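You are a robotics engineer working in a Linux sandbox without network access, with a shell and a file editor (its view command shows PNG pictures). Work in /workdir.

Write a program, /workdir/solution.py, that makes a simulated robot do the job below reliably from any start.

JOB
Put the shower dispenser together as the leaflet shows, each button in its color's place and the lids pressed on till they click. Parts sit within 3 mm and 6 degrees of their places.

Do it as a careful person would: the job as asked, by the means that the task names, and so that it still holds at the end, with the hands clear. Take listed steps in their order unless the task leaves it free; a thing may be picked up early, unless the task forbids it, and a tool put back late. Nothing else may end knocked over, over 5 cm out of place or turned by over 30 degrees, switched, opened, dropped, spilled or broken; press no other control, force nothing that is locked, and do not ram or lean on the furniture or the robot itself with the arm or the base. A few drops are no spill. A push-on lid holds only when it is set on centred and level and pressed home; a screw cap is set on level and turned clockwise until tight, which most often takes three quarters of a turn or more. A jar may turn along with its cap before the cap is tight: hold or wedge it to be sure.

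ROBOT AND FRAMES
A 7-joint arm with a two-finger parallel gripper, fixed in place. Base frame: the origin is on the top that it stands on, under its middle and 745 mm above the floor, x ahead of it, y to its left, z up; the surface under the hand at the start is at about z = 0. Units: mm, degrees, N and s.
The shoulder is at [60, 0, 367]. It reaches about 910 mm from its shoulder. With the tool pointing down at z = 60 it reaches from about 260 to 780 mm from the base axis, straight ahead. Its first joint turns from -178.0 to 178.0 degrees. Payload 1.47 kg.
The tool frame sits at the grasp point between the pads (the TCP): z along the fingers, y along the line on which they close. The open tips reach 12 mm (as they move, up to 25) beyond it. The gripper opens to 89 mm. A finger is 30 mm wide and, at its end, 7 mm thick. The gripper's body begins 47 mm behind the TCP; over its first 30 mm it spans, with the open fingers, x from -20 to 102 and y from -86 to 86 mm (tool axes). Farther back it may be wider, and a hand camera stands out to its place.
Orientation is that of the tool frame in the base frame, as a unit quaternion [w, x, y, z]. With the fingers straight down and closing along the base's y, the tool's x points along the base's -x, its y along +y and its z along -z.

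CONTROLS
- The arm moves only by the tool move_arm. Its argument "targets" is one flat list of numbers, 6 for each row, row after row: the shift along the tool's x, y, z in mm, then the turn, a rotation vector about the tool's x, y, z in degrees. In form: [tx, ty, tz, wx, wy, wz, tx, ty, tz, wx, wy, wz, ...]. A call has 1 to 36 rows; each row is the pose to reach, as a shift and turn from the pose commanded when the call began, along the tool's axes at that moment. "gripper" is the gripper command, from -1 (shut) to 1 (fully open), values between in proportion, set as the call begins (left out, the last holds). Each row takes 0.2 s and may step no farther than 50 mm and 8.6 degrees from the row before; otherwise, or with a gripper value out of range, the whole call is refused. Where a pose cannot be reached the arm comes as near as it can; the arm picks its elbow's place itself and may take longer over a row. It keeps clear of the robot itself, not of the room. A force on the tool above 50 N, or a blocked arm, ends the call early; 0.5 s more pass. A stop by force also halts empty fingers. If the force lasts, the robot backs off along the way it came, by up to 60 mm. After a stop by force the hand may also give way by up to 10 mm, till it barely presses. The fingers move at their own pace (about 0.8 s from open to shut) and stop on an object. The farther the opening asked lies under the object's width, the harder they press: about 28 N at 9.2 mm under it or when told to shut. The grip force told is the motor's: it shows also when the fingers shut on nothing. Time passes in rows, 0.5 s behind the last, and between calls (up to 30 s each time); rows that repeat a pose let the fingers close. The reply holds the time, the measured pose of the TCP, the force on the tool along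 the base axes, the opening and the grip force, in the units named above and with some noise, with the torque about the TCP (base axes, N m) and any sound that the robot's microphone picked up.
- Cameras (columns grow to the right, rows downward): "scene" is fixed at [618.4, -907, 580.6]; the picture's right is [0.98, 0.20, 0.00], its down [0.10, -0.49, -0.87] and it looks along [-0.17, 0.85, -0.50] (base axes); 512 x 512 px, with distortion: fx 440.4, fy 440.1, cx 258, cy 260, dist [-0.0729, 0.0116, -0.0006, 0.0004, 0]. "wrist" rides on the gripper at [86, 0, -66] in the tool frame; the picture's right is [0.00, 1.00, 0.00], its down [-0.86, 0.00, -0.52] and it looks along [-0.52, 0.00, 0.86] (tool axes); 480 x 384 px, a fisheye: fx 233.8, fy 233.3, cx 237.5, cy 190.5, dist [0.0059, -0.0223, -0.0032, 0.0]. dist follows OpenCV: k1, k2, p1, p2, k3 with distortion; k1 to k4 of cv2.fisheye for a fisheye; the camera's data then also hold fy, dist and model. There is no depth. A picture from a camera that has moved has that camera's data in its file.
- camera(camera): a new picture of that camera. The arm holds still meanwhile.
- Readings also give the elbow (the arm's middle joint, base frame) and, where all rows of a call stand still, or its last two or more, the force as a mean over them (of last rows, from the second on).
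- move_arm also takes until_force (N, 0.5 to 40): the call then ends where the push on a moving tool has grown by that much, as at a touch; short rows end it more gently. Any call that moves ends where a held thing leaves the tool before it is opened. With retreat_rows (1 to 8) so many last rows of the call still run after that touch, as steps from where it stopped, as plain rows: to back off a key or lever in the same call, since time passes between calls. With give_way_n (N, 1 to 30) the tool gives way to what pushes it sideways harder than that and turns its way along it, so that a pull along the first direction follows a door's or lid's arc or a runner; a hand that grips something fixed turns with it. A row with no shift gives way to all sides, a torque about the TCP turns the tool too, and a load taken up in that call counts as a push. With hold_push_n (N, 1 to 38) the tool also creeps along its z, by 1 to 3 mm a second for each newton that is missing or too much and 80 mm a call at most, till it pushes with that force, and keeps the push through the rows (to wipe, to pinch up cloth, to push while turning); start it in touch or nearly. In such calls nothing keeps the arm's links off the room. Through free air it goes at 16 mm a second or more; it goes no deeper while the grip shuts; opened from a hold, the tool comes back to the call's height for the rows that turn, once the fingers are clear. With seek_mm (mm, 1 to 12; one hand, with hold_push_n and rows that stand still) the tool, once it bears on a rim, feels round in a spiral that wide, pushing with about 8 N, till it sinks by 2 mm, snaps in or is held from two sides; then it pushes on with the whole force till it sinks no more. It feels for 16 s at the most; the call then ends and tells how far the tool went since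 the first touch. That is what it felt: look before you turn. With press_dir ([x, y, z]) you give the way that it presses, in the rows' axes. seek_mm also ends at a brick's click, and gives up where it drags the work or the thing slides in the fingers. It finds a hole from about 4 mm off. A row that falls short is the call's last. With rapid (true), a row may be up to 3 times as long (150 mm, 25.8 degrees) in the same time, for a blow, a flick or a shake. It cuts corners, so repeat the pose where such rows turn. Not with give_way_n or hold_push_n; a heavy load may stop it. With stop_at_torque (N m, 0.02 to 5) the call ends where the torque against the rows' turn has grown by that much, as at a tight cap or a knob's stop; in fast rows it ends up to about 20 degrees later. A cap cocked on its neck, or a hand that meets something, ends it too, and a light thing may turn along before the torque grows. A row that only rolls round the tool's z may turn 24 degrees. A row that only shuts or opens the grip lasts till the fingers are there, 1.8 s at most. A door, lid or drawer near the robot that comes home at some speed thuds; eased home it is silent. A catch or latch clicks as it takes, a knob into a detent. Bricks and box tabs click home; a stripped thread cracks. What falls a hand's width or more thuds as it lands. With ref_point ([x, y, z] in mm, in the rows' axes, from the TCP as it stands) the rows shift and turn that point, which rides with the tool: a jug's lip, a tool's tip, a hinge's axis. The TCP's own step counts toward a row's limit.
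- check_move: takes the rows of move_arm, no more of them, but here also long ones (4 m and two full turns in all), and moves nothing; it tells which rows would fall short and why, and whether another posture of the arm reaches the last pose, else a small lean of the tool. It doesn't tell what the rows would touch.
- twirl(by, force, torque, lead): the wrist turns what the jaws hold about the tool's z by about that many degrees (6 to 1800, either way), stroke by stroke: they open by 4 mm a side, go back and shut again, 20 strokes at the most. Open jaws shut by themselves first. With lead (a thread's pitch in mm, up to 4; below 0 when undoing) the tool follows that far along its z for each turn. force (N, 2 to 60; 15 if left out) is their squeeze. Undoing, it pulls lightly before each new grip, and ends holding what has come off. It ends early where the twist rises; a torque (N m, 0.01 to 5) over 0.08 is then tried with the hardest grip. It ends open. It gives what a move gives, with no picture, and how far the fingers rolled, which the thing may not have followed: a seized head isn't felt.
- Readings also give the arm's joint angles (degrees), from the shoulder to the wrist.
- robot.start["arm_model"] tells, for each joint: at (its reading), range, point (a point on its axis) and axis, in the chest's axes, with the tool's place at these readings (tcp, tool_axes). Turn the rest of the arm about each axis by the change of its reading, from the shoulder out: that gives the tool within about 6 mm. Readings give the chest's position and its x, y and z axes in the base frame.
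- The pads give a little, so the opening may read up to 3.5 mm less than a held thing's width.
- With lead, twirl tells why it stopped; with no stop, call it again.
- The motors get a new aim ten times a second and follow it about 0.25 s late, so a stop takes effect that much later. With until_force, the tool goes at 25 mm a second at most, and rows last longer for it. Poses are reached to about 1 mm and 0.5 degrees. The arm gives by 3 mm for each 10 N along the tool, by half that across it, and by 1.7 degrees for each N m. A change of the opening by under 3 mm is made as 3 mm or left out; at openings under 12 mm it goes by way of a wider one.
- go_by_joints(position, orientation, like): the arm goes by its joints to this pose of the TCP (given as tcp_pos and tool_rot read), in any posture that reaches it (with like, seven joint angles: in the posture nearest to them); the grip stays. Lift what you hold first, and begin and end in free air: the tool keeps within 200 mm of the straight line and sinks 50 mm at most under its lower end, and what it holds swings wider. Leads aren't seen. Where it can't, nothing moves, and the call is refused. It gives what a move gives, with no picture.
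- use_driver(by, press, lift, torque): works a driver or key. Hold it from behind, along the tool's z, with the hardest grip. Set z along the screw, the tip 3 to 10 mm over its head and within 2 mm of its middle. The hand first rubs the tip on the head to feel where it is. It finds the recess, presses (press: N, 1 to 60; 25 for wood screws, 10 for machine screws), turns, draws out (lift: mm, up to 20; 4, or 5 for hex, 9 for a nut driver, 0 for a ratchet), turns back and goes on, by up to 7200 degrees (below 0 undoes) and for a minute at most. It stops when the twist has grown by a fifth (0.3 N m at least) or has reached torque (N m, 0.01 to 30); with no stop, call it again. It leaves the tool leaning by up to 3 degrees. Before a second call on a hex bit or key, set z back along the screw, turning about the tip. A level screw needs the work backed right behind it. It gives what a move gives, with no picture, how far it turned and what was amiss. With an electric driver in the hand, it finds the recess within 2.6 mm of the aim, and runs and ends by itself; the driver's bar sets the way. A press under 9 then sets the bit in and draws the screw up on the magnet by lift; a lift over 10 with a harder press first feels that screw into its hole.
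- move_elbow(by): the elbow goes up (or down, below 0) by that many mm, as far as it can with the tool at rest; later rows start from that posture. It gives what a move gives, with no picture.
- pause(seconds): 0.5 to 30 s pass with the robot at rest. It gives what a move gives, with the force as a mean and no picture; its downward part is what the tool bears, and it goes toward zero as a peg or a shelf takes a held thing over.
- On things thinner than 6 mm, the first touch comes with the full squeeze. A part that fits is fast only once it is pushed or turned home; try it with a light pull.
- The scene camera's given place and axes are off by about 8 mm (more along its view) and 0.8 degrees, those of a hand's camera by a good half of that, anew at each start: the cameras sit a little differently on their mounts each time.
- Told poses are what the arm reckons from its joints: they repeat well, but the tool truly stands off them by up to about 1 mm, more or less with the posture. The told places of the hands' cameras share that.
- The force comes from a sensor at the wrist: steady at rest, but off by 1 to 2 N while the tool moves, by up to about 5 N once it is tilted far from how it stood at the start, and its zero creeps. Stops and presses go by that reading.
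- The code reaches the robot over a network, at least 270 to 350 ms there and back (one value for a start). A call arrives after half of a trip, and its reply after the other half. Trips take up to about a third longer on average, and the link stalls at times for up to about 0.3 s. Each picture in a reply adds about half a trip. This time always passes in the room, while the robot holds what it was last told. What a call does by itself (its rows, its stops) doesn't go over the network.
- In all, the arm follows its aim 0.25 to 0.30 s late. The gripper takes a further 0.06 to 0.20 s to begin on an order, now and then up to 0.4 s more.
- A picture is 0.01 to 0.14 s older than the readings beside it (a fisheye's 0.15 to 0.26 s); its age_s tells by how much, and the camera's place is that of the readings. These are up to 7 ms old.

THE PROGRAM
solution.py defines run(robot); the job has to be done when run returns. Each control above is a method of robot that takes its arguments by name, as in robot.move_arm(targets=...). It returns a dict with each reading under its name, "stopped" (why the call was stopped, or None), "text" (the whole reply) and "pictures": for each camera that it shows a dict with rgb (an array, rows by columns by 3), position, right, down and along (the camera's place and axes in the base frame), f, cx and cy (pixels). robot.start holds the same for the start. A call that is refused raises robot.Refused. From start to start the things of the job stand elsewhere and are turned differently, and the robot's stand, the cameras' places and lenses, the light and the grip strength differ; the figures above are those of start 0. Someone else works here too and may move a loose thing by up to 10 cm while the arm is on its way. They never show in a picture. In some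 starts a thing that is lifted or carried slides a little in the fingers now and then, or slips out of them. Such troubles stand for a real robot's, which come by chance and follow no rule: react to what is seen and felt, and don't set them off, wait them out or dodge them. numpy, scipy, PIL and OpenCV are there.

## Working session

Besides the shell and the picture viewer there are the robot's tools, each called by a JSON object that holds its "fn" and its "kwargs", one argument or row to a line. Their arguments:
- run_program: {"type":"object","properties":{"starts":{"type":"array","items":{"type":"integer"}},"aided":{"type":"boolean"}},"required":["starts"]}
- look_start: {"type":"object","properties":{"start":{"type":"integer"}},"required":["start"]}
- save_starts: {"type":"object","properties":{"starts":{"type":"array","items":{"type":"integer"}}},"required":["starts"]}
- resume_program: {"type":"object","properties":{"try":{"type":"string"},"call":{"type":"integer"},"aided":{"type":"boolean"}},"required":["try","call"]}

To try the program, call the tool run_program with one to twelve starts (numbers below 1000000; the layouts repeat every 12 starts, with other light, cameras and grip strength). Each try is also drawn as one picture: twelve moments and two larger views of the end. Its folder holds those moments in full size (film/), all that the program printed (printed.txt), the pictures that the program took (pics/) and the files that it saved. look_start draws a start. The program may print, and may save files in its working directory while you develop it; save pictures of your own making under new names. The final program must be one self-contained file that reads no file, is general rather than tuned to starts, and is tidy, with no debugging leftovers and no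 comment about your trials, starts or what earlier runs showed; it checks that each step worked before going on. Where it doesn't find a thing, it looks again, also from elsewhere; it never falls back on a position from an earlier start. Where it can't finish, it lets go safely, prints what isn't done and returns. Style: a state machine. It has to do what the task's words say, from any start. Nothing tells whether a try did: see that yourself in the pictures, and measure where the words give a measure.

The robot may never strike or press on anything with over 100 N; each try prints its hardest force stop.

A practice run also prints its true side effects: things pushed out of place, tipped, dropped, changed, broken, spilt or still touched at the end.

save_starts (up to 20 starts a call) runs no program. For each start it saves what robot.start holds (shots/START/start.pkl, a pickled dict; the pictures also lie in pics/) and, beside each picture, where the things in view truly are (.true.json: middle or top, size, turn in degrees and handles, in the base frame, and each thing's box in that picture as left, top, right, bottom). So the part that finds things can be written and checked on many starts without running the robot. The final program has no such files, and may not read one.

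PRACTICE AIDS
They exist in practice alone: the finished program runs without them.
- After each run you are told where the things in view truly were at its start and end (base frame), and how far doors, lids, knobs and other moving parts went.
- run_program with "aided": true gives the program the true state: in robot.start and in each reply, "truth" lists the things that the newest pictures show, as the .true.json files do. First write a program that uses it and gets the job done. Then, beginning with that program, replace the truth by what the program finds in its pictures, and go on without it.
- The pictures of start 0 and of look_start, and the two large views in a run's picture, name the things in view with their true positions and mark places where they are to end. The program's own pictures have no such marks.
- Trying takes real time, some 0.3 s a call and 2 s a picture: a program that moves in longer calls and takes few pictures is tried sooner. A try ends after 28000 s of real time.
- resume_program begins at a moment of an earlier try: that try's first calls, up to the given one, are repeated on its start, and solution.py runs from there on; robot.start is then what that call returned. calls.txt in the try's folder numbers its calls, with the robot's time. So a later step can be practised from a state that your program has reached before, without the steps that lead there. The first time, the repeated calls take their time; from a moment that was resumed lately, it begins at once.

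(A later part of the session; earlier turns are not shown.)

```bash
cd /workdir && cat src/d_plan.py src/e_arm.py src/f_table.py
```

```text
# ---------------------------------------------------------------- kinematics and clearance

SHOULDER = np.array([60.0, 0.0, 367.0])
UPPER_ARM = np.array([52.5, 0.0, 293.0])
FOREARM = np.array([77.5, 0.0, -342.5])
WRIST_TO_TCP = np.array([76.0, 0.0, -246.8])
JOINT_LOW = np.array([-175.0, -116, -175, -3, -175, -95, -175])
JOINT_HIGH = np.array([175.0, 118, 175, 181, 175, 178, 175])
CHANCE = np.random.default_rng()
FLIP = np.diag([1.0, -1.0, -1.0])
LINK_BOXES = [np.array([[-35, 90, -55, 55, 130, 335]], float), np.array([[-45, 120, -55, 55, -385, 50]], float),
              np.array([[-45, 118, -50, 50, -100, 60]], float)]


def tool_axes(heading, lean=0.0):
    """Fingers down, the camera looking towards `heading`; `lean` tips the fingers that way too."""
    return rot(2, heading) @ rot(1, -lean) @ np.diag([-1.0, 1.0, -1.0])


def link_frames(q):
    """Origins and axes of the upper arm, forearm, wrist and tool for rows of joint angles."""
    upper = rot(2, q[:, 0]) @ rot(1, q[:, 1]) @ rot(2, q[:, 2])
    fore = upper @ rot(1, q[:, 3] - 180)
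    hand = fore @ rot(2, -q[:, 4]) @ rot(1, q[:, 5])
    elbow = SHOULDER + upper @ UPPER_ARM
    wrist = elbow + fore @ FOREARM
    return [(np.tile(SHOULDER, (len(q), 1)), upper), (elbow, fore), (wrist, hand),
            (wrist + hand @ WRIST_TO_TCP, hand @ rot(2, -q[:, 6]) @ FLIP)]


def tool_at(q):
    origins, axes = link_frames(np.array([q]))[-1]
    return Pose(origins[0], axes[0])


def postures(tool):
    """Joint angles that reach a tool pose, found for a sweep of the last joint, and how awkward they are."""
    q7 = np.arange(-168.0, 169.0, 3.0)
    hand = tool.R @ FLIP @ rot(2, q7)
    span = tool.p - hand @ WRIST_TO_TCP - SHOULDER
    a, b = norm(UPPER_ARM), norm(FOREARM)
    cosine = (a * a + b * b - norm(span) ** 2) / (2 * a * b)
    q7, hand, span, cosine = (v[np.abs(cosine) < 1] for v in (q7, hand, span, cosine))
    bend = np.degrees(np.arccos(cosine) - np.arcsin(UPPER_ARM[0] / a) - np.arcsin(FOREARM[0] / b))
    fore = rot(1, -bend)
    line = unit(UPPER_ARM + fore @ FOREARM)
    side = np.cross(Y, line)
    span, pitch_axis = unit(span), hand[:, :, 1]
    along = (pitch_axis * span).sum(1)
    across = pitch_axis - along[:, None] * span
    k = -(fore[:, :, 2] * line).sum(1) * along / ((fore[:, :, 2] * side).sum(1) * norm(across) + 1e-9)
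    up = unit(Z - span * span[:, 2:])
    found, swivels = [], []
    for sign in (1, -1):
        out = k[:, None] * unit(across) + sign * np.sqrt(np.maximum(1 - k * k, 0))[:, None] * np.cross(span, unit(across))
        upper = np.stack([out, np.cross(span, out), span], -1) @ np.stack([side, np.cross(line, side), line], -2)
        wrist = np.swapaxes(upper @ fore, 1, 2) @ hand
        q1, q2, q3, q5, q6 = np.degrees([
            np.arctan2(upper[:, 1, 2], upper[:, 0, 2]), np.arccos(np.clip(upper[:, 2, 2], -1, 1)),
            np.arctan2(upper[:, 2, 1], -upper[:, 2, 0]), np.arctan2(wrist[:, 0, 1], wrist[:, 1, 1]),
            np.arctan2(-wrist[:, 2, 0], wrist[:, 2, 2])])
        swivel = np.degrees(np.arccos(np.clip(-(out * up).sum(1), -1, 1)))
        for shoulder in ([q1, q2, q3], [wrap(q1 + 180), -q2, wrap(q3 + 180)]):
            found.append(np.stack([*shoulder, 180 - bend, q5, q6, q7], 1)[np.abs(k) <= 1])
            swivels.append(swivel[np.abs(k) <= 1])
    q, swivel = np.concatenate(found), np.concatenate(swivels)
    room = np.minimum(q - JOINT_LOW, JOINT_HIGH - q)
    cost = ((swivel / 35) ** 2 + (np.maximum(22 - room, 0) ** 2).sum(1) / 150 + (q[:, 2] / 110) ** 2
            + (q[:, 4] / 110) ** 2 + (np.maximum(45 - q[:, 3], 0) / 15) ** 2 + np.clip(6 - np.abs(q[:, 5]) / 6, 0, 3)
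            + (q[:, 5] < 0))
    usable = (room > 4).all(1) & (swivel < 75) & (q[:, 3] > 27)
    order = np.argsort(cost[usable])
    return q[usable][order], cost[usable][order]


def placed_boxes(origins, axes, boxes):
    """Centres, axes and half sizes of boxes that ride on each of several frames."""
    centres = origins[:, None] + np.einsum("nij,kj->nki", axes, (boxes[:, 0:6:2] + boxes[:, 1:6:2]) / 2)
    halves = np.tile((boxes[:, 1:6:2] - boxes[:, 0:6:2]) / 2, (len(origins), 1))
    return centres.reshape(-1, 3), np.repeat(axes, len(boxes), 0), halves


class Obstacles:
    """Boxes to keep off, from (pose, boxes, margin) triples."""

    FAR = 60.0

    def __init__(self, solids):
        self.solids = list(solids)
        parts = [placed_boxes(pose.p[None], pose.R[None], boxes) for pose, boxes, _ in self.solids]
        self.centres, self.axes, self.halves = (np.concatenate(column) for column in zip(*parts))
        self.margins = np.concatenate([np.full(len(boxes), margin) for _, boxes, margin in self.solids])

    def clearance(self, origins, axes, boxes):
        """For each frame, the least gap (by separating axes) between its boxes and the obstacles."""
        centres, frames, halves = placed_boxes(origins, axes, boxes)
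        offset = np.einsum("abi,bij->abj", centres[:, None] - self.centres, self.axes)
        rough = norm(np.maximum(np.abs(offset) - self.halves, 0)) - norm(halves)[:, None] - self.margins
        a, b = np.nonzero(rough < self.FAR)
        t, mine, theirs = offset[a, b], halves[a], self.halves[b]
        R = np.swapaxes(self.axes[b], 1, 2) @ frames[a]
        own = np.swapaxes(R, 1, 2)
        crosses = np.cross(np.eye(3)[None, :, None], own[:, None]).reshape(-1, 9, 3)
        tests = unit(np.concatenate([np.broadcast_to(np.eye(3), own.shape), own, crosses], 1))
        gaps = np.abs(tests @ t[..., None]) - np.abs(tests) @ theirs[..., None] - np.abs(tests @ R) @ mine[..., None]
        gaps = np.where(norm(tests) > 0.5, gaps[..., 0], -np.inf).max(1) - self.margins[b]
        least = np.full(len(origins), self.FAR)
        np.minimum.at(least, a // len(boxes), gaps)
        return least

    def hand_clearance(self, origins, axes, opening, load=None):
        """The same for the hand at some tool frames; `load` is a held shape and its pose in the tool."""
        least = self.clearance(origins, axes, np.concatenate([finger_boxes(opening), PALM, FITTINGS]))
        if load:
            shape, held = load
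            least = np.minimum(least, self.clearance(origins + axes @ held.p, axes @ held.R, shape.bulk))
        return least

    def tool_clearance(self, tools, opening, load=None):
        return self.hand_clearance(np.array([t.p for t in tools]), np.array([t.R for t in tools]), opening, load).min()

    def link_clearance(self, q):
        frames = link_frames(q)
        return np.min([self.clearance(*frame, boxes) for frame, boxes in zip(frames, LINK_BOXES)], 0)

    def reach(self, tool, near=None):
        """Postures for a tool pose whose links stay clear, one of each family, the easiest first, with costs."""
        q, cost = postures(tool)
        if near is not None and len(q):
            apart = posture_gap(q, near)
            q, cost = q[apart < 50], (cost + (apart / 25) ** 2)[apart < 50]
        if not len(q):
            return []
        clear = self.link_clearance(q)
        cost = np.where(clear > 0, cost + (np.maximum(30 - clear, 0) / 15) ** 2, np.inf)
        found = []
        while cost.min() < np.inf and len(found) < 6:
            best = cost.argmin()
            found.append((q[best], cost[best]))
            cost[np.abs(q - q[best]).max(1) < 100] = np.inf
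        return found

    def joint_path(self, start, goal, opening, load, allowed):
        """A free path through `allowed` postures, from two trees grown towards each other, or None."""
        ends = np.array([start, goal])
        hand_margin = min(15.0, self.hand_clearance(*link_frames(ends)[-1], opening, load).min() - 4)
        link_margin = min(8.0, self.link_clearance(ends).min() - 4)

        def advance(a, b):
            """The postures on the line from a to b as far as it is free, and whether that is all the way."""
            q = np.linspace(a, b, int(joint_travel(a, b) / 25) + 2)[1:]
            for first in range(0, len(q), 12):
                some = q[first:first + 12]
                clear = ((self.hand_clearance(*link_frames(some)[-1], opening, load) > hand_margin)
                         & (self.link_clearance(some) > link_margin) & allowed(some))
                if not clear.all():
                    return q[:first + clear.argmin()], False
            return q, True

        if not allowed(ends).all():
            return None
        if advance(start, goal)[1]:
            return [start, goal]
        trees = Tree(start, advance), Tree(goal, advance)
        for aim in easy_postures(ends):
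            small, large = sorted(trees, key=lambda tree: len(tree.nodes))
            count = len(small.nodes)
            small.grow(aim)
            if len(small.nodes) > count and large.grow(small.nodes[-1]):
                return shortened(trees[0].branch()[::-1] + trees[1].branch()[1:], lambda a, b: advance(a, b)[1])
        return None


class Tree:
    """Postures that are joined to a root by free lines."""

    def __init__(self, root, advance):
        self.nodes, self.parents, self.advance = root[None], [None], advance

    def grow(self, aim):
        """Grows from the nearest node towards a posture; returns whether it got there."""
        parent = joint_travel(self.nodes, aim).argmin()
        line, arrived = self.advance(self.nodes[parent], aim)
        for node in line[::-8][::-1] if arrived else line[-2::-8][::-1]:
            self.nodes = np.vstack([self.nodes, node])
            self.parents.append(parent)
            parent = len(self.nodes) - 1
        return arrived

    def branch(self):
        """The postures from the newest node to the root."""
        chain = [len(self.nodes) - 1]
        while chain[-1]:
            chain.append(self.parents[chain[-1]])
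        return list(self.nodes[chain])


def easy_postures(ends, count=900):
    """Random postures: all round the shoulder with the fingers down, and about the line between two postures."""
    q = CHANCE.uniform([-172, -45, 0, 70, 0, 0, ends[:, 6].min()], [172, 40, 0, 172, 0, 0, ends[:, 6].max()], (count, 7))
    q[:, 2] = CHANCE.normal(0, 35, count)
    down = link_frames(q)[1][1][:, 2]
    q[:, 4], q[:, 5] = np.degrees([np.arctan2(-down[:, 1], down[:, 0]), np.arccos(down[:, 2])])
    between = ends[0] + np.clip(CHANCE.uniform(-0.3, 1.3, (count, 1)), 0, 1) * (ends[1] - ends[0])
    between += CHANCE.normal(0, [1, 1, 1, 1, 0.7, 1, 0.7], (count, 7)) * np.linspace(10, 35, count)[:, None]
    q = np.stack([between, q], 1).reshape(-1, 7)
    return q[((q > JOINT_LOW) & (q < JOINT_HIGH)).all(1)]


def shortened(path, free):
    """A path pulled tighter: its corners are drawn towards the line between their neighbours, or left out."""
    for _ in range(4):
        for k in range(len(path) - 2, 0, -1):
            before, corner, after = path[k - 1:k + 2]
            if free(before, after):
                del path[k]
                continue
            share = joint_travel(before, corner) / (joint_travel(before, corner) + joint_travel(corner, after))
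            pull = before + share * (after - before) - corner
            for mask in (0.5, np.arange(7) >= 4, np.arange(7) == 6, 0.6 * (np.arange(7) % 2), 0.6 * (np.arange(7) % 2 == 0)):
                if free(before, path[k] + mask * pull) and free(path[k] + mask * pull, after):
                    path[k], pull = path[k] + mask * pull, (1 - mask) * pull
    return path


def posture_gap(q, other):
    """The largest joint difference; joints 1 and 3 count as one while they line up."""
    step = q - other
    apart = np.abs(step)
    apart[:, 0] = np.abs(step[:, 0] + step[:, 2] * np.cos(np.radians(other[1])))
    apart[:, 2] *= max(abs(np.sin(np.radians(other[1]))), 0.3)
    return apart.max(1)


def joint_travel(start, end):
    """A rough bound in mm on how far the hand moves between two postures."""
    return norm((end - start) * [9, 9, 7, 8, 4, 5, 2])


# ---------------------------------------------------------------- the arm


EVERYWHERE = np.zeros(3), np.inf


def around(point):
    return point * [1, 1, 0], 220.0


class Setback(Exception):
    """A step did not work out; `focus` is the centre and radius of what needs a new look, if anything."""

    def __init__(self, reason, focus=None):
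        super().__init__(reason)
        self.focus = focus


class Arm:
    """Moves the robot in the base frame and keeps its latest readings.

    `load` is the held shape with its pose in the tool frame, or None. `clicked` is set when a snap is heard."""

    WIDE = 88.9

    def __init__(self, robot):
        self.robot = robot
        self.mount = np.zeros(7)
        self.load = None
        self.grip_width = 0.0
        self.clicked = False
        self.take_readings(robot.start)

    def take_readings(self, reply):
        w, x, y, z = reply["tool_rot"]
        self.pose = Pose(reply["tcp_pos"], Rotation.from_quat([x, y, z, w]).as_matrix())
        self.joints = np.array(reply["joint angles"], float)
        self.opening = float(reply["width"])
        self.force = np.array(reply["ft_force"], float)
        self.clicked |= bool(re.search("heard:.*(snap|click)", reply["text"]))
        if self.load and self.opening < self.grip_width - 5:
            name, self.load = self.load[0].name, None
            raise Setback(f"the {name} slipped out of the fingers", around(self.pose.p))
        return reply["stopped"]

    def rows(self, target, step):
        twist = self.pose.twist_to(target)
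        count = int(np.clip(np.ceil(norm(twist[:3]) / step), 1, 30))
        count = int(max(count, np.ceil(norm(twist[:3]) / 48), np.ceil(norm(twist[3:]) / 8)))
        return [twist * (k + 1) / count for k in range(count)]

    def move(self, target, step=25.0, settle=1, opening=None, **options):
        """A straight move; returns why it was stopped, or None."""
        rows = self.rows(target, step)
        if opening is not None:
            options["gripper"] = float(np.clip(2 * opening / self.WIDE - 1, -1, 1))
        return self.take_readings(self.robot.move_arm(targets=np.ravel(rows + rows[-1:] * settle).tolist(), **options))

    def can_run(self, rows):
        return "would fall short: row" not in self.robot.check_move(targets=np.ravel(rows).tolist())["text"]

    def reach(self, target, **options):
        """A straight move that has to arrive."""
        stopped = self.move(target, **options)
        distance, angle = self.pose.gap(target)
        if distance > 5 or angle > 3:
            raise Setback(f"the arm fell {distance:.0f} mm short ({stopped})", around(self.pose.p))

    def shift(self, shift):
        """A short step without any turn, after which the force is read at rest."""
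        return self.take_readings(self.robot.move_arm(targets=[*(shift @ self.pose.R).tolist(), 0, 0, 0] * 3))

    def set_opening(self, opening):
        self.move(self.pose, settle=4, opening=opening)

    def follow(self, path):
        """Goes along a joint path in legs short enough to stay near their straight lines.

        Returns the posture at which that failed, or None."""
        for start, end in zip(path, path[1:]):
            for q in np.linspace(start, end, self.legs(start, end) + 1)[1:]:
                before, tool = self.pose, tool_at(q)
                x, y, z, w = Rotation.from_matrix(tool.R).as_quat().tolist()
                try:
                    reply = self.robot.go_by_joints(position=tool.p.tolist(), orientation=[w, x, y, z], like=q.tolist())
                    if self.take_readings(reply) and self.pose.gap(tool)[0] > 5:
                        self.give_up_way(before, reply["stopped"])
                except self.robot.Refused:
                    if not self.trace(q):
                        return q
                if posture_gap(self.joints[None], q)[0] > (40 if np.allclose(q, path[-1]) else 15):
                    return q
        return None

    def give_up_way(self, before, reason):
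        """Backs off a little towards where the hand came from."""
        back = before.p - self.pose.p
        self.move(self.pose.shifted(unit(back) * min(norm(back), 40)), step=10)
        raise Setback(f"the arm was stopped on its way ({reason})", around(self.pose.p))

    def trace(self, q):
        """Takes the tool along the curve that it would follow if the joints went straight to a posture near by."""
        if np.abs(q - self.joints)[:6].max() > 100:
            return False
        count = int(max(joint_travel(self.joints, q) / 20, np.abs(q - self.joints).sum() / 6)) + 1
        tools = [tool_at(between) for between in np.linspace(self.joints, q, count + 1)[1:]]
        for first in range(0, count, 20):
            before, rows = self.pose, [self.pose.twist_to(tool) for tool in tools[first:first + 20]]
            if not self.can_run(rows):
                return False
            if stopped := self.take_readings(self.robot.move_arm(targets=np.ravel(rows).tolist())):
                self.give_up_way(before, stopped)
        return True

    @staticmethod
    def legs(start, end):
        for count in range(1, 8):
            tcp = link_frames(np.linspace(start, end, 2 * count + 1))[-1][0]
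            bulge = tcp[1::2] - (tcp[:-1:2] + tcp[2::2]) / 2
            if norm(bulge).max() < 90 and bulge[:, 2].min() > -25:
                break
        return count

    def look(self):
        view = View(self.robot.camera(camera="wrist")["pictures"]["wrist"], self.opening, self.mount)
        self.pose = view.tool
        return view


# ---------------------------------------------------------------- the table top

BASE = Pose()
SURVEY_HEIGHT = 470.0


class TableMap:
    """Where the wooden top lies and where things stand on it, gathered from several pictures."""

    CELL, HALF = 5.0, 1100.0

    def __init__(self):
        axis = np.arange(-self.HALF, self.HALF + 1, self.CELL)
        self.shape = (len(axis), len(axis))
        self.points = grid(axis, axis, [2.0])
        self.wood = np.zeros(len(self.points), bool)
        self.open = np.zeros(len(self.points), bool)
        self.frame, self.half = BASE, np.zeros(2)
        self.forget()

    def forget(self):
        """Drops what is known of the things on the top."""
        self.covered = np.ones(len(self.points), np.float32)
        self.looks = np.zeros(len(self.points))

    def add(self, view, solids):
        slant = norm(self.points[:, :2] - view.eye[:2]) / view.eye[2]
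        cells = np.flatnonzero(slant < (2.2 if view.fisheye else 5.0))
        cells = cells[view.sees(self.points[cells], solids)]
        self.wood[cells] |= view.sample(view.foreign, self.points[cells]) < 0.3
        self.open[cells] |= view.sample(view.unlike_wall, self.points[cells]) > 0.5
        if view.fisheye:
            cells = cells[slant[cells] < 1.2]
            foreign = view.sample(cv2.dilate(view.foreign, np.ones((3, 3))), self.points[cells])
            self.covered[cells] = np.minimum(self.covered[cells], foreign)
            self.looks[cells] += 1
        self._outline()

    def _outline(self):
        wood = cv2.morphologyEx(self.wood.reshape(self.shape).astype(np.uint8), cv2.MORPH_OPEN, np.ones((7, 7)))
        _, labels = cv2.connectedComponents(cv2.dilate(wood, np.ones((9, 9))))
        labels = labels.ravel() * wood.ravel()
        near = labels[(norm(self.points) < 700) & (labels > 0)]
        if not len(near):
            return
        top = self.points[labels == np.bincount(near).argmax(), :2]
        _, _, angle = cv2.minAreaRect(top.astype(np.float32))
        local = top @ rot(2, angle)[:2, :2]
        low, high = np.percentile(local, [0.3, 99.7], axis=0)
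        self.frame = Pose.flat(0, 0, angle) @ Pose((*(low + high) / 2, 0))
        self.half = (high - low) / 2

    def match(self, inside, outside, free):
        """The pose at which the box `inside` lies best on covered, `free` cells and the box `outside` on wood."""
        known = (self.looks > 0) & (self.inset(self.points) > 0)
        covered = np.where(known, np.where(free, 2 * self.covered - 1, -1), 0).astype(np.float32).reshape(self.shape)
        wood = np.where(known, 1 - self.covered, 0).astype(np.float32).reshape(self.shape)
        axis = np.arange(-280, 281, self.CELL)
        offsets, best = grid(axis, axis, [1.0]), (-np.inf, None)
        for yaw in range(0, 360, 3):
            core, rim = (box_distance(offsets @ rot(2, yaw), np.array([[*box, 0, 2.0]])) < 0 for box in (inside, outside))
            kernels = [(k / k.sum()).astype(np.float32).reshape(len(axis), -1) for k in (core, rim & ~core)]
            score = (cv2.filter2D(covered, -1, kernels[0]) + 0.5 * cv2.filter2D(wood, -1, kernels[1])).ravel()
            if score.max() > best[0]:
                best = score.max(), Pose.flat(*self.points[score.argmax(), :2], yaw)
        return best[1]

    def inset(self, points):
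        """How far points lie inside the table's edges."""
        return (self.half - np.abs(self.frame.to_local(points)[..., :2])).min(-1)

    def surround(self):
        """Low boxes all round the top, which hide whatever shows past its edges."""
        (x, y), far = self.half, 3000.0
        return self.frame, np.array([[x, far, -far, far, -9, 3], [-far, -x, -far, far, -9, 3],
                                     [-far, far, y, far, -9, 3], [-far, far, -far, -y, -9, 3]])

    def walls(self):
        """Boxes beyond the edges: a wall right there, unless the floor or another table was seen past the edge."""
        plate, seen = self.frame.to_local(box_corners(MOUNT[0])), self.frame.to_local(self.points[self.open])
        walls = []
        for axis, sign in itertools.product((0, 1), (-1, 1)):
            beyond = sign * seen[:, axis] - self.half[axis]
            past = (beyond > 100) & (beyond < 200) & (np.abs(seen[:, 1 - axis]) < self.half[1 - axis])
            clear = past.sum() * self.CELL ** 2 > 15000
            if (sign * plate[:, axis]).max() > self.half[axis] - 30:
                limits = [(450 if clear else 280, 2000)]
            else:
                limits = [(50, 290), (170, 2000)] if clear else [(15, 2000)]
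            for gap, height in limits:
                box = np.array([-3000.0, 3000, -3000, 3000, -100, height])
                box[2 * axis:2 * axis + 2] = sorted([sign * (self.half[axis] + gap), sign * 3000])
                walls.append(box)
        return np.array(walls)

    def survey_poses(self, focus, radius, solids):
        """Overhead tool poses with the area in mm^2 that each would show of the top not yet seen twice, best first."""
        wanted = (self.looks < 2) & (self.inset(self.points) > 20) & (norm(self.points - focus) < radius)
        points = self.points[wanted & (norm(self.points - SHOULDER * X) < 920)][::23]
        choices = []
        for bearing, reach in itertools.product(range(0, 360, 15), (260, 330, 450, 600, 720)):
            R = tool_axes(bearing + 180, -31.0 if reach > 400 else -18.0)
            eye = SHOULDER * X + rot(2, bearing) @ X * reach + SURVEY_HEIGHT * Z
            tool = Pose(eye - R @ WRIST_CAMERA.p, R)
            sight = (tool @ WRIST_CAMERA).to_local(points)
            slope = sight[:, :2] / np.maximum(sight[:, 2:], 1)
            slant = norm(points[:, :2] - eye[:2]) / eye[2]
            seen = (slant < 1.0) & (slope[:, 1] > -0.95) & (slope[:, 1] < 0.45)
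            for pose, boxes in solids:
                seen[seen] = ~sight_blocked(pose.to_local(points[seen]), pose.to_local(eye), boxes, 3.0)
            if self.inset(eye) > 0:
                choices.append(((1.2 - 0.4 * slant[seen]).sum() * 23 * self.CELL ** 2, tool))
        return sorted(choices, key=lambda choice: -choice[0])
```

```bash
cd /workdir && cat src/g_fit.py src/h_find.py src/i_grasp.py
```

```text
# ---------------------------------------------------------------- fitting shapes to edges

ON_TABLE = np.array([10.0, 10.0, 0.4, 0.15, 0.15, 15.0])
FLAT = np.array([10.0, 10.0, 0.005, 0.002, 0.002, 15.0])
MOUNT_SPREAD = np.array([4.0, 4.0, 7.0, 0.5, 0.5, 0.5, 1.0])
VIEW_SPREAD = np.array([0.3, 0.3, 0.3, 0.05, 0.05, 0.05])
WIDE_REACHES = (8, 6, 4, 3, 2, 1.5)


class Marks:
    """The edges found in a picture, within `reach` pixels of where a shape's own edges should show."""

    def __init__(self, view, shape, pose, reach, solids=()):
        eye = pose.to_local(view.eye)
        points, facing, contour = shape.outline(eye)
        shown = np.flatnonzero(facing)
        shown = shown[~sight_blocked(shape.point[shown], eye, shape.boxes, -0.15)]
        shown = shown[view.sees(pose.to_world(points[shown]), solids, grow=1.5)]
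        pixels = view.project(pose.to_world(points[shown]))
        along = view.project(pose.to_world(points[shown] + shape.tangent[shown])) - pixels
        normal = unit(along)[:, ::-1] * [1, -1]
        keep = (norm(along) > 0.25 * view.focal[0] / norm(points[shown] - eye)) & view.in_frame(pixels, reach + 3)
        keep &= ~self._crowded(pixels, normal, shape.edge[shown], contour[shown])
        self.view, self.index = view, shown[keep]
        self.points, self.normal, self.contour = points[self.index], normal[keep], contour[self.index]
        self.offset, self.strength, self.contrast = self._search(view.smooth, pixels[keep], self.normal, reach)
        self.found = pixels[keep] + self.normal * self.offset[:, None]

    @staticmethod
    def _crowded(pixels, normal, edge, contour):
        """Marks too close beside another edge to be told from it; a contour prevails over a crease."""
        crowded = np.zeros(len(pixels), bool)
        a, b = cKDTree(pixels).query_pairs(5.0, output_type="ndarray").T
        gap = np.abs(((pixels[a] - pixels[b]) * normal[a]).sum(1))
        beside = (edge[a] != edge[b]) & (np.abs((normal[a] * normal[b]).sum(1)) > 0.8) & (gap < 2.5)
        crowded[a[beside & ~contour[a]]] = crowded[b[beside & ~contour[b]]] = True
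        return crowded

    @staticmethod
    def _search(image, pixels, normal, reach):
        steps = np.arange(-reach - 2, reach + 2.01, 0.25)
        line = pixels[:, None] + normal[:, None] * steps[:, None]
        aside = (normal[:, ::-1] * [1, -1])[:, None]
        profile = sum(sample(image, line + k * aside, cv2.INTER_CUBIC) for k in (-1, 0, 1)) / 3
        slope, steps = norm(profile[:, 4:] - profile[:, :-4]), steps[2:-2]
        peaks = (slope[:, 1:-1] >= slope[:, :-2]) & (slope[:, 1:-1] > slope[:, 2:]) & (np.abs(steps[1:-1]) <= reach)
        merit = peaks * slope[:, 1:-1] * np.exp(-1.1 * (steps[1:-1] / reach) ** 2)
        rows, best = np.arange(len(pixels))[:, None], merit.argmax(1)[:, None] + 1
        window = np.clip(best + np.arange(-5, 6), 0, len(steps) - 1)
        weight = np.maximum(slope[rows, window] - 0.5 * slope[rows, best], 0) + 1e-9
        sides = profile[rows, np.clip(best + [-5, 9], 0, len(steps) + 3)].mean(-1) + 10
        strength = slope[rows, best][:, 0] / (sides.mean(1) + 30) * (merit.max(1) > 0)
        return (weight * steps[window]).sum(1) / weight.sum(1), strength, (sides[:, 1] - sides[:, 0]) / sides.sum(1)

    @property
    def weight(self):
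        return np.clip((self.strength - 0.04) / 0.2, 0, 1)

    @property
    def agreement(self):
        """Per mark, from 0 to 1: how clearly an edge shows right where it should."""
        miss = self.offset + self.view.mount[6] * self.contrast
        return np.clip((self.strength - 0.03) / 0.09, 0, 1) * np.exp(-0.5 * (miss / 0.9) ** 2)

    def linearise(self, pose, camera, spill):
        """Residuals in pixels, their gradients by the marks' places, and those places."""
        world = pose.to_world(self.points)
        moved = self.view.project(world[:, None] + np.vstack([np.zeros(3), 0.1 * np.eye(3)]), camera)
        across = ((moved - self.found[:, None]) * self.normal[:, None]).sum(-1)
        return across[:, 0] - spill * self.contrast, (across[:, 1:] - across[:, :1]) / 0.1, world


def twist_gradient(gradient, world, frame):
    """Gradients by a shift and a turn of points along the axes of a frame."""
    local = gradient @ frame.R
    return np.hstack([local, np.radians(np.cross(frame.to_local(world), local))])


def agreement(shape, pose, views, solids=()):
    """The share of a shape's visible contours that show in the pictures, and how many marks there are."""
    marks = [Marks(view, shape, pose, 2.0, solids) for view in views]
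    values = np.concatenate([m.agreement[m.contour] for m in marks])
    return values.sum() / (len(values) + 3), len(values)


def fit(shape, pose, views, solids=(), spread=ON_TABLE, frame=None, reaches=(4, 3, 2, 1.5), calibrate=False):
    """The pose that lays a shape's edges best on those in the pictures.

    It may shift and turn along the axes of `frame` by about `spread`. With `calibrate` the
    camera's mount is fitted too, and set in the views."""
    frame = frame or Pose(pose.to_world(shape.middle) * [1, 1, 0])
    relative, mount = frame.inv() @ pose, views[0].mount
    prior = np.concatenate([np.zeros(6), mount * (not calibrate), np.zeros(6 * len(views))])
    spreads = np.concatenate([spread, MOUNT_SPREAD if calibrate else [1e-3] * 6 + [0.2],
                              np.tile(VIEW_SPREAD if len(views) > 1 else [1e-3] * 6, len(views))])
    x = np.concatenate([np.zeros(6), mount, np.zeros(6 * len(views))])
    for reach in reaches:
        marks = [Marks(view, shape, frame.nudged(x[:6]) @ relative, reach, solids) for view in views]
        for _ in range(3):
            moved = frame.nudged(x[:6])
            matrix, vector = np.diag(spreads ** -2.0), (x - prior) / spreads ** 2
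            for k, mark in enumerate(marks):
                columns = np.r_[0:13, 13 + 6 * k:19 + 6 * k]
                camera = mark.view.told.nudged(x[6:12]).nudged(x[columns[13:]])
                residual, gradient, world = mark.linearise(moved @ relative, camera, x[12])
                by_camera = -twist_gradient(gradient, world, camera)
                J = np.hstack([twist_gradient(gradient, world, moved), by_camera, -mark.contrast[:, None], by_camera])
                weight = mark.weight / (1 + (residual / (0.4 * reach)) ** 2) ** 2
                matrix[np.ix_(columns, columns)] += J.T @ (J * weight[:, None])
                vector[columns] += J.T @ (weight * residual)
            x = x - np.linalg.solve(matrix, vector)
        if calibrate:
            for view in views:
                view.set_mount(x[6:13])
    return frame.nudged(x[:6]) @ relative


# ---------------------------------------------------------------- finding things

KIT = (PUMP, BUTTON, CHAMBER, LID)


def clearest(views, point, solids, count):
    """The pictures that show a point on the table from nearest by."""
    around = point + grid([-25, 25], [-25, 25], [15])
    showing = [view for view in views if view.sees(around, solids).mean() > 0.7]
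    return sorted(showing, key=lambda view: norm((view.eye - point) * [1.5, 1.5, 1]))[:count]


class Patch:
    """A picture laid flat around a spot on the table, to try silhouettes on."""

    CELL, SIZE, SLIDE = 1.5, 200, 16

    def __init__(self, view, spot, solids):
        self.eye, self.spot, self.level = view.eye, spot, spot[2] + 20
        axis = (np.arange(self.SIZE) - self.SIZE / 2) * self.CELL
        points = grid(axis, axis, [self.level]) + [*spot[:2], 0]
        behind = points + (points - self.eye) * 18 / (self.eye[2] - self.level)
        seen = view.sees(behind[::2], solids, grow=0.5).repeat(2)
        foreign, vivid = view.sample(view.foreign, points), view.sample(view.vivid, points)
        self.evidence = [(np.where(seen, value - 0.6, -0.03)).astype(np.float32).reshape(self.SIZE, -1)
                         for value in (foreign - vivid, 0.55 * foreign + 0.45 * vivid - 0.35 * (foreign - vivid))]

    def scores(self, shape, pose):
        """The area in mm^2 that speaks for the shape's silhouette, for small shifts of the pose."""
        corners = pose.to_world(shape.corners)
        flat = self.eye[:2] + (corners - self.eye)[:, :2] * (self.level - self.eye[2]) / (corners[:, 2:] - self.eye[2])
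        pixels = np.clip((flat - self.spot[:2]) / self.CELL + self.SIZE / 2, self.SLIDE, self.SIZE - self.SLIDE - 2)
        low, high = pixels.min(0).astype(int), pixels.max(0).astype(int) + 2
        mask = np.zeros(high - low, np.float32)
        for box in ((pixels - low)[:, ::-1] * 16).astype(np.int32).reshape(-1, 8, 2):
            cv2.fillConvexPoly(mask, cv2.convexHull(box), 1.0, cv2.LINE_4, 4)
        (r0, c0), (r1, c1) = low - self.SLIDE, high + self.SLIDE
        return cv2.matchTemplate(self.evidence[shape is BUTTON][r0:r1, c0:c1], mask, cv2.TM_CCORR) * self.CELL ** 2


def guesses(patches, shape, rest):
    """The best poses of a shape in one of its rests, one for each quarter turn, with their scores."""
    found, spot = [], patches[0].spot
    for yaw in range(0, 360 // (shape.symmetry if rest == 0 else 1), 10):
        pose = shape.resting(rest, spot, yaw)
        scores = sum(patch.scores(shape, pose) for patch in patches) / len(patches)
        shift = (np.array(np.unravel_index(scores.argmax(), scores.shape)) - Patch.SLIDE) * Patch.CELL
        found.append((float(scores.max()), pose.shifted([*shift, 0])))
    best = int(np.argmax([score for score, _ in found]))
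    quarters = [[found[(best + quarter + k) % len(found)] for k in (-1, 0, 1)] for quarter in range(0, len(found), 9)]
    return [max(quarter, key=lambda guess: guess[0]) for quarter in quarters]


def hue(pairs):
    """The direction of the strong colour at some points, from (view, points) pairs; None if there is none."""
    weights = np.concatenate([view.sample(view.vivid, points) for view, points in pairs])
    chroma = np.concatenate([view.sample(view.chroma, points)[:, :2] for view, points in pairs])
    return unit(weights @ (chroma - [0.15, 0])) if weights.mean() > 0.1 else None


def detail(shape, pose, views, solids=()):
    """How well a shape's signs show as they should, per picture; below 0 if they speak against the pose."""
    total = 0.0
    for view, (normal, line, aside, stands_out) in itertools.product(views, shape.signs):
        sight = pose.to_local(view.eye) - line.mean(0)
        lines = pose.to_world([line, line + aside, line - aside])
        if unit(sight) @ normal > 0.25 and view.sees(np.vstack(lines), solids, grow=1.0).all():
            tones = np.log(view.sample(view.smooth, lines) + 8).mean(1)
            contrast = np.clip((norm(tones[1:] - tones[0]).min() - 0.32) / 0.12, -1, 1)
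            total += (contrast if stands_out else -contrast) * min(unit(sight) @ normal * 400 / norm(sight), 1)
    return total / len(views)


class Part:
    """A loose part on a surface at some `level`; `seat` is set if it lies astray close to that seat."""

    def __init__(self, shape, pose, level=0.0, seat=None):
        self.shape, self.pose, self.level, self.seat = shape, pose, level, seat
        self.hue = seat and seat.hue
        self.examined = level > 0

    @property
    def spot(self):
        return np.array([*self.pose.to_world(self.shape.middle)[:2], self.level])


def recognise(spot, views, solids, shapes=KIT):
    """The part that lies near a spot on a level surface, or None."""
    if not views:
        return None
    patches = [Patch(view, spot, solids) for view in views]
    around = spot + grid(np.linspace(-20, 20, 9), np.linspace(-20, 20, 9), [10])
    vivid = np.mean([view.sample(view.vivid, around) for view in views])
    shapes = [shape for shape in shapes if (vivid > 0.02 if shape is BUTTON else vivid < 0.25)]
    trials = [(score * (1.0 if rest == 0 else 0.9), shape, rest, pose) for shape in shapes
              for rest in range(len(shape.rests)) for score, pose in guesses(patches, shape, rest)]
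    trials.sort(key=lambda trial: -trial[0])
    best = (0.0, None)
    for _, shape, rest, pose in [trial for trial in trials[:12] if trial[0] > max(0.7 * trials[0][0], 100)]:
        pose = fit(shape, pose, views, solids, reaches=(3, 2, 1.5))
        area = np.mean([patch.scores(shape, pose)[Patch.SLIDE, Patch.SLIDE] for patch in patches])
        share = agreement(shape, pose, views, solids)[0]
        merit = area * (1.0 + share + 0.2 * detail(shape, pose, views, solids)) * (1.0 if rest == 0 else 0.9)
        if share > 0.35 and area > 0.1 * shape.radius ** 2 and merit > best[0]:
            best = merit, Part(shape, pose, spot[2])
    part = best[1]
    if part and part.shape is BUTTON:
        inside = part.pose.to_world(grid(np.linspace(-18, 18, 7), [-4, 4], [6, 15, 24]))
        part.hue = hue([(view, inside) for view in views])
        return None if part.hue is None else part
    return part


# ---------------------------------------------------------------- grasps

CARRY_HEIGHT = 112.0
# Leans of the fingers in degrees, each with how far the tips reach past the middle of the gripped faces.
LEANS = [(lean, 8) for lean in range(-60, 61, 15)] + [(-45, -3), (45, -3)]


class Grasp:
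    """A way to hold a shape: the tool's pose in the shape's frame and the width between the pads."""

    def __init__(self, shape, tool, width):
        self.shape, self.tool, self.width = shape, tool, width
        self.load = shape, tool.inv()

    @property
    def seats(self):
        """Whether the part can go into its seat in this grasp."""
        return self.tool.R[2, 2] < -0.8 and (abs(self.tool.R[0, 1]) > 0.9 or self.shape in (CHAMBER, LID))


def grasps(shape, pose):
    """Grasps on a shape as it lies, from above and leaning about the line on which the fingers close."""
    floor = pose.to_world(shape.corners)[:, 2].min()
    for axis, box in shape.grips:
        if abs(pose.R[2, axis]) > 0.2:
            continue
        corners = pose.to_world(box_corners(box))
        width, top = box[2 * axis + 1] - box[2 * axis], corners[:, 2].max()
        for sign, (lean, beyond) in itertools.product((1, -1), LEANS):
            closing = sign * pose.R[:, axis]
            down = unit(closing * closing[2] - Z)
            R = np.stack([np.cross(closing, down), closing, down], 1) @ rot(1, lean)
            tips = corners.mean(0)
            tips[2] = max(top - shape.depth, floor + 4 + 15.7 * abs(R[2, 0]))
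            tips += R[:, 2] * [beyond, beyond, 0]
            tool = Pose(tips - R[:, 2] * finger_reach(width), R)
            yield Grasp(shape, pose.inv() @ tool, width)


class Access:
    """A straight way in to a tool pose, from a hover pose that the arm can travel to.

    `exit` is the step out for each mm of height, and the height of the hover pose."""

    def __init__(self, tool, hover, opening, goals, cost):
        self.tool, self.hover, self.opening, self.goals, self.cost = tool, hover, opening, goals, cost
        self.exit = (hover.p - tool.p) / (hover.p - tool.p)[2], hover.p[2]


def lowest_point(tool, opening, load):
    boxes = [(tool, box) for box in [*finger_boxes(opening), *FITTINGS]]
    if load:
        boxes += [(tool @ load[1], box) for box in load[0].bulk]
    return min(frame.to_world(box_corners(box))[:, 2].min() for frame, box in boxes)


def access(pose, grasp, obstacles, travel, seat=None):
    """The best way to bring the hand to a grasp on a part at some pose and away again, or None.

    The hover pose is clear of the `travel` obstacles. Into a seat, the way is straight down."""
    tool = pose @ grasp.tool
    rise = (seat.hover if seat else CARRY_HEIGHT + 8) - lowest_point(tool, grasp.width, grasp.load)
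    for gap in (16.0, 10.0, 6.0):
        opening = min(grasp.width + gap, Arm.WIDE)
        room = min(obstacles.tool_clearance([tool], width) for width in (opening, grasp.width))
        if room > 0:
            break
    else:
        return None
    inner = obstacles.reach(tool)
    if not inner:
        return None
    best = None
    for way in [Z, tool.R[:, 2] / tool.R[2, 2]] if tool.R[2, 2] > -0.99 and not seat else [Z]:
        line = [tool.shifted(way * height) for height in np.linspace(0, rise, 12)]
        if obstacles.tool_clearance(line, opening) < 0:
            continue
        if not seat and obstacles.tool_clearance(line[1:], grasp.width, grasp.load) < -2:
            continue
        if travel.tool_clearance(line[-1:], opening, grasp.load) < 2:
            continue
        goals = [(outer[0][0], (cost + outer[0][1]) / 2) for q, cost in inner for outer in [travel.reach(line[-1], q)] if outer]
        if goals:
            goals.sort(key=lambda goal: goal[1])
            cost = goals[0][1] + (16 - gap) / 5 + max(6 - room, 0) / 3 + (np.arccos(np.clip(-tool.R[2, 2], -1, 1)) / 0.45) ** 2
            if best is None or cost < best.cost:
                best = Access(tool, line[-1], opening, goals, cost)
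    return best


class Planner:
    """Chooses grasps, and resting places for changing a grasp, in a scene."""

    REGRASP_COST = 7.0

    def __init__(self, scene, part, margin):
        self.scene, self.part, self.shape = scene, part, part.shape
        self.near = scene.obstacles(part, margin=margin)
        self.travel = scene.obstacles(part, CARRY_HEIGHT, margin)

    def access(self, pose, grasp, seat=None):
        """A way in, dearer for each time that one like it has failed."""
        way = access(pose, grasp, self.near, self.travel, seat)
        if way:
            way.cost += 8.0 * sum(max(way.tool.gap(tool)) < 12 for tool in self.scene.failed)
        return way

    def picks(self, pose):
        """The grasps within reach on the part at some pose, with their ways in, the easiest first."""
        seat = self.part.seat if pose is self.part.pose else None
        found = [(grasp, self.access(pose, grasp, seat)) for grasp in grasps(self.shape, pose)]
        return sorted([pair for pair in found if pair[1]], key=lambda pair: pair[1].cost)

    def seating(self, grasp, seat):
        """The best way into a seat with a grasp, as the seated pose and its access, or None."""
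        found = []
        for quarter in range(self.shape.symmetry if grasp.seats else 0):
            pose = self.scene.stand @ seat.local @ Pose.flat(0, 0, 90 * quarter)
            way = self.access(pose, grasp, seat)
            if way:
                way.cost += 1.0 + way.tool.R[:, 0] @ self.scene.stand.R[:, 1]
                found.append((pose, way))
        return min(found, key=lambda pair: pair[1].cost, default=None)

    def direct(self, pose, seats, picks=None):
        """Ways to take the part from a pose straight to a seat: cost, grasp, way in and seat."""
        found = []
        for grasp, way in self.picks(pose) if picks is None else picks:
            options = [(self.seating(grasp, seat), seat) for seat in seats]
            found += [(way.cost + option[1].cost, grasp, way, seat) for option, seat in options if option]
            if len(found) >= 4 * len(seats):
                break
        return sorted(found, key=lambda plan: plan[0])

    def clearings(self):
        """A few well separated spots with room around them, in easy reach."""
        table = self.scene.table
        spots = grid(np.arange(-400, 700, 20), np.arange(-640, 641, 20), [25.0])
        reach, bearing = norm(spots[:, :2] - SHOULDER[:2]), np.arctan2(spots[:, 1], spots[:, 0] - SHOULDER[0])
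        spots = spots[(reach > 270) & (reach < 590) & (np.abs(bearing) < 1.85) & (table.inset(spots) > 110)]
        room = np.min([box_distance(pose.to_local(spots), boxes) - (50 if boxes[:, 5].max() > 100 else 0)
                       for pose, boxes in self.scene.fixtures() + self.scene.others(self.part)], 0)
        merit = np.where(room > 50, np.minimum(room, 130) - 0.04 * norm(spots - self.scene.stand.p), -np.inf)
        found = []
        while len(found) < 3 and merit.max(initial=-np.inf) > -np.inf:
            found.append(spots[merit.argmax()] * [1, 1, 0])
            merit[norm(spots - found[-1]) < 120] = -np.inf
        return found

    def staging(self, grasp, seats):
        """Where to set the part down from a grasp so that it is nearest to going in: cost, pose and access."""
        upright = sorted(range(len(self.shape.rests)), key=lambda rest: -round(self.shape.rests[rest][2, 2]))
        for rest in upright:
            R = self.shape.rests[rest] @ grasp.tool.R
            if abs(R[2, 1]) > 0.1 or R[2, 2] > -0.45:
                continue
            for spot in self.clearings():
                poses = [self.shape.resting(rest, spot, yaw) for yaw in range(0, 360, 45)]
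                ways = [(pose, self.access(pose, grasp)) for pose in poses]
                for pose, way in sorted([pair for pair in ways if pair[1]], key=lambda pair: pair[1].cost)[:4]:
                    onward = self.direct(pose, seats) if rest == 0 and seats else []
                    if onward or rest or not seats:
                        turns = 1 - round(self.shape.rests[rest][2, 2])
                        return way.cost + self.REGRASP_COST * (1 + 3 * turns) + (onward[0][0] if onward else 0), pose, way
        return None

    def plans(self, seats):
        """Ways to begin with the part, the best first: cost, grasp, way in, and a seat or None for a regrasp."""
        picks = self.picks(self.part.pose)
        found = self.direct(self.part.pose, seats, picks)
        if not found or found[0][0] > self.REGRASP_COST + 3:
            for grasp, way in picks[:3] if self.part.pose.R[2, 2] > 0.9 else picks:
                staged = self.staging(grasp, seats)
                found += [(way.cost + staged[0], grasp, way, None)] if staged else []
        return sorted(found, key=lambda plan: plan[0])
```

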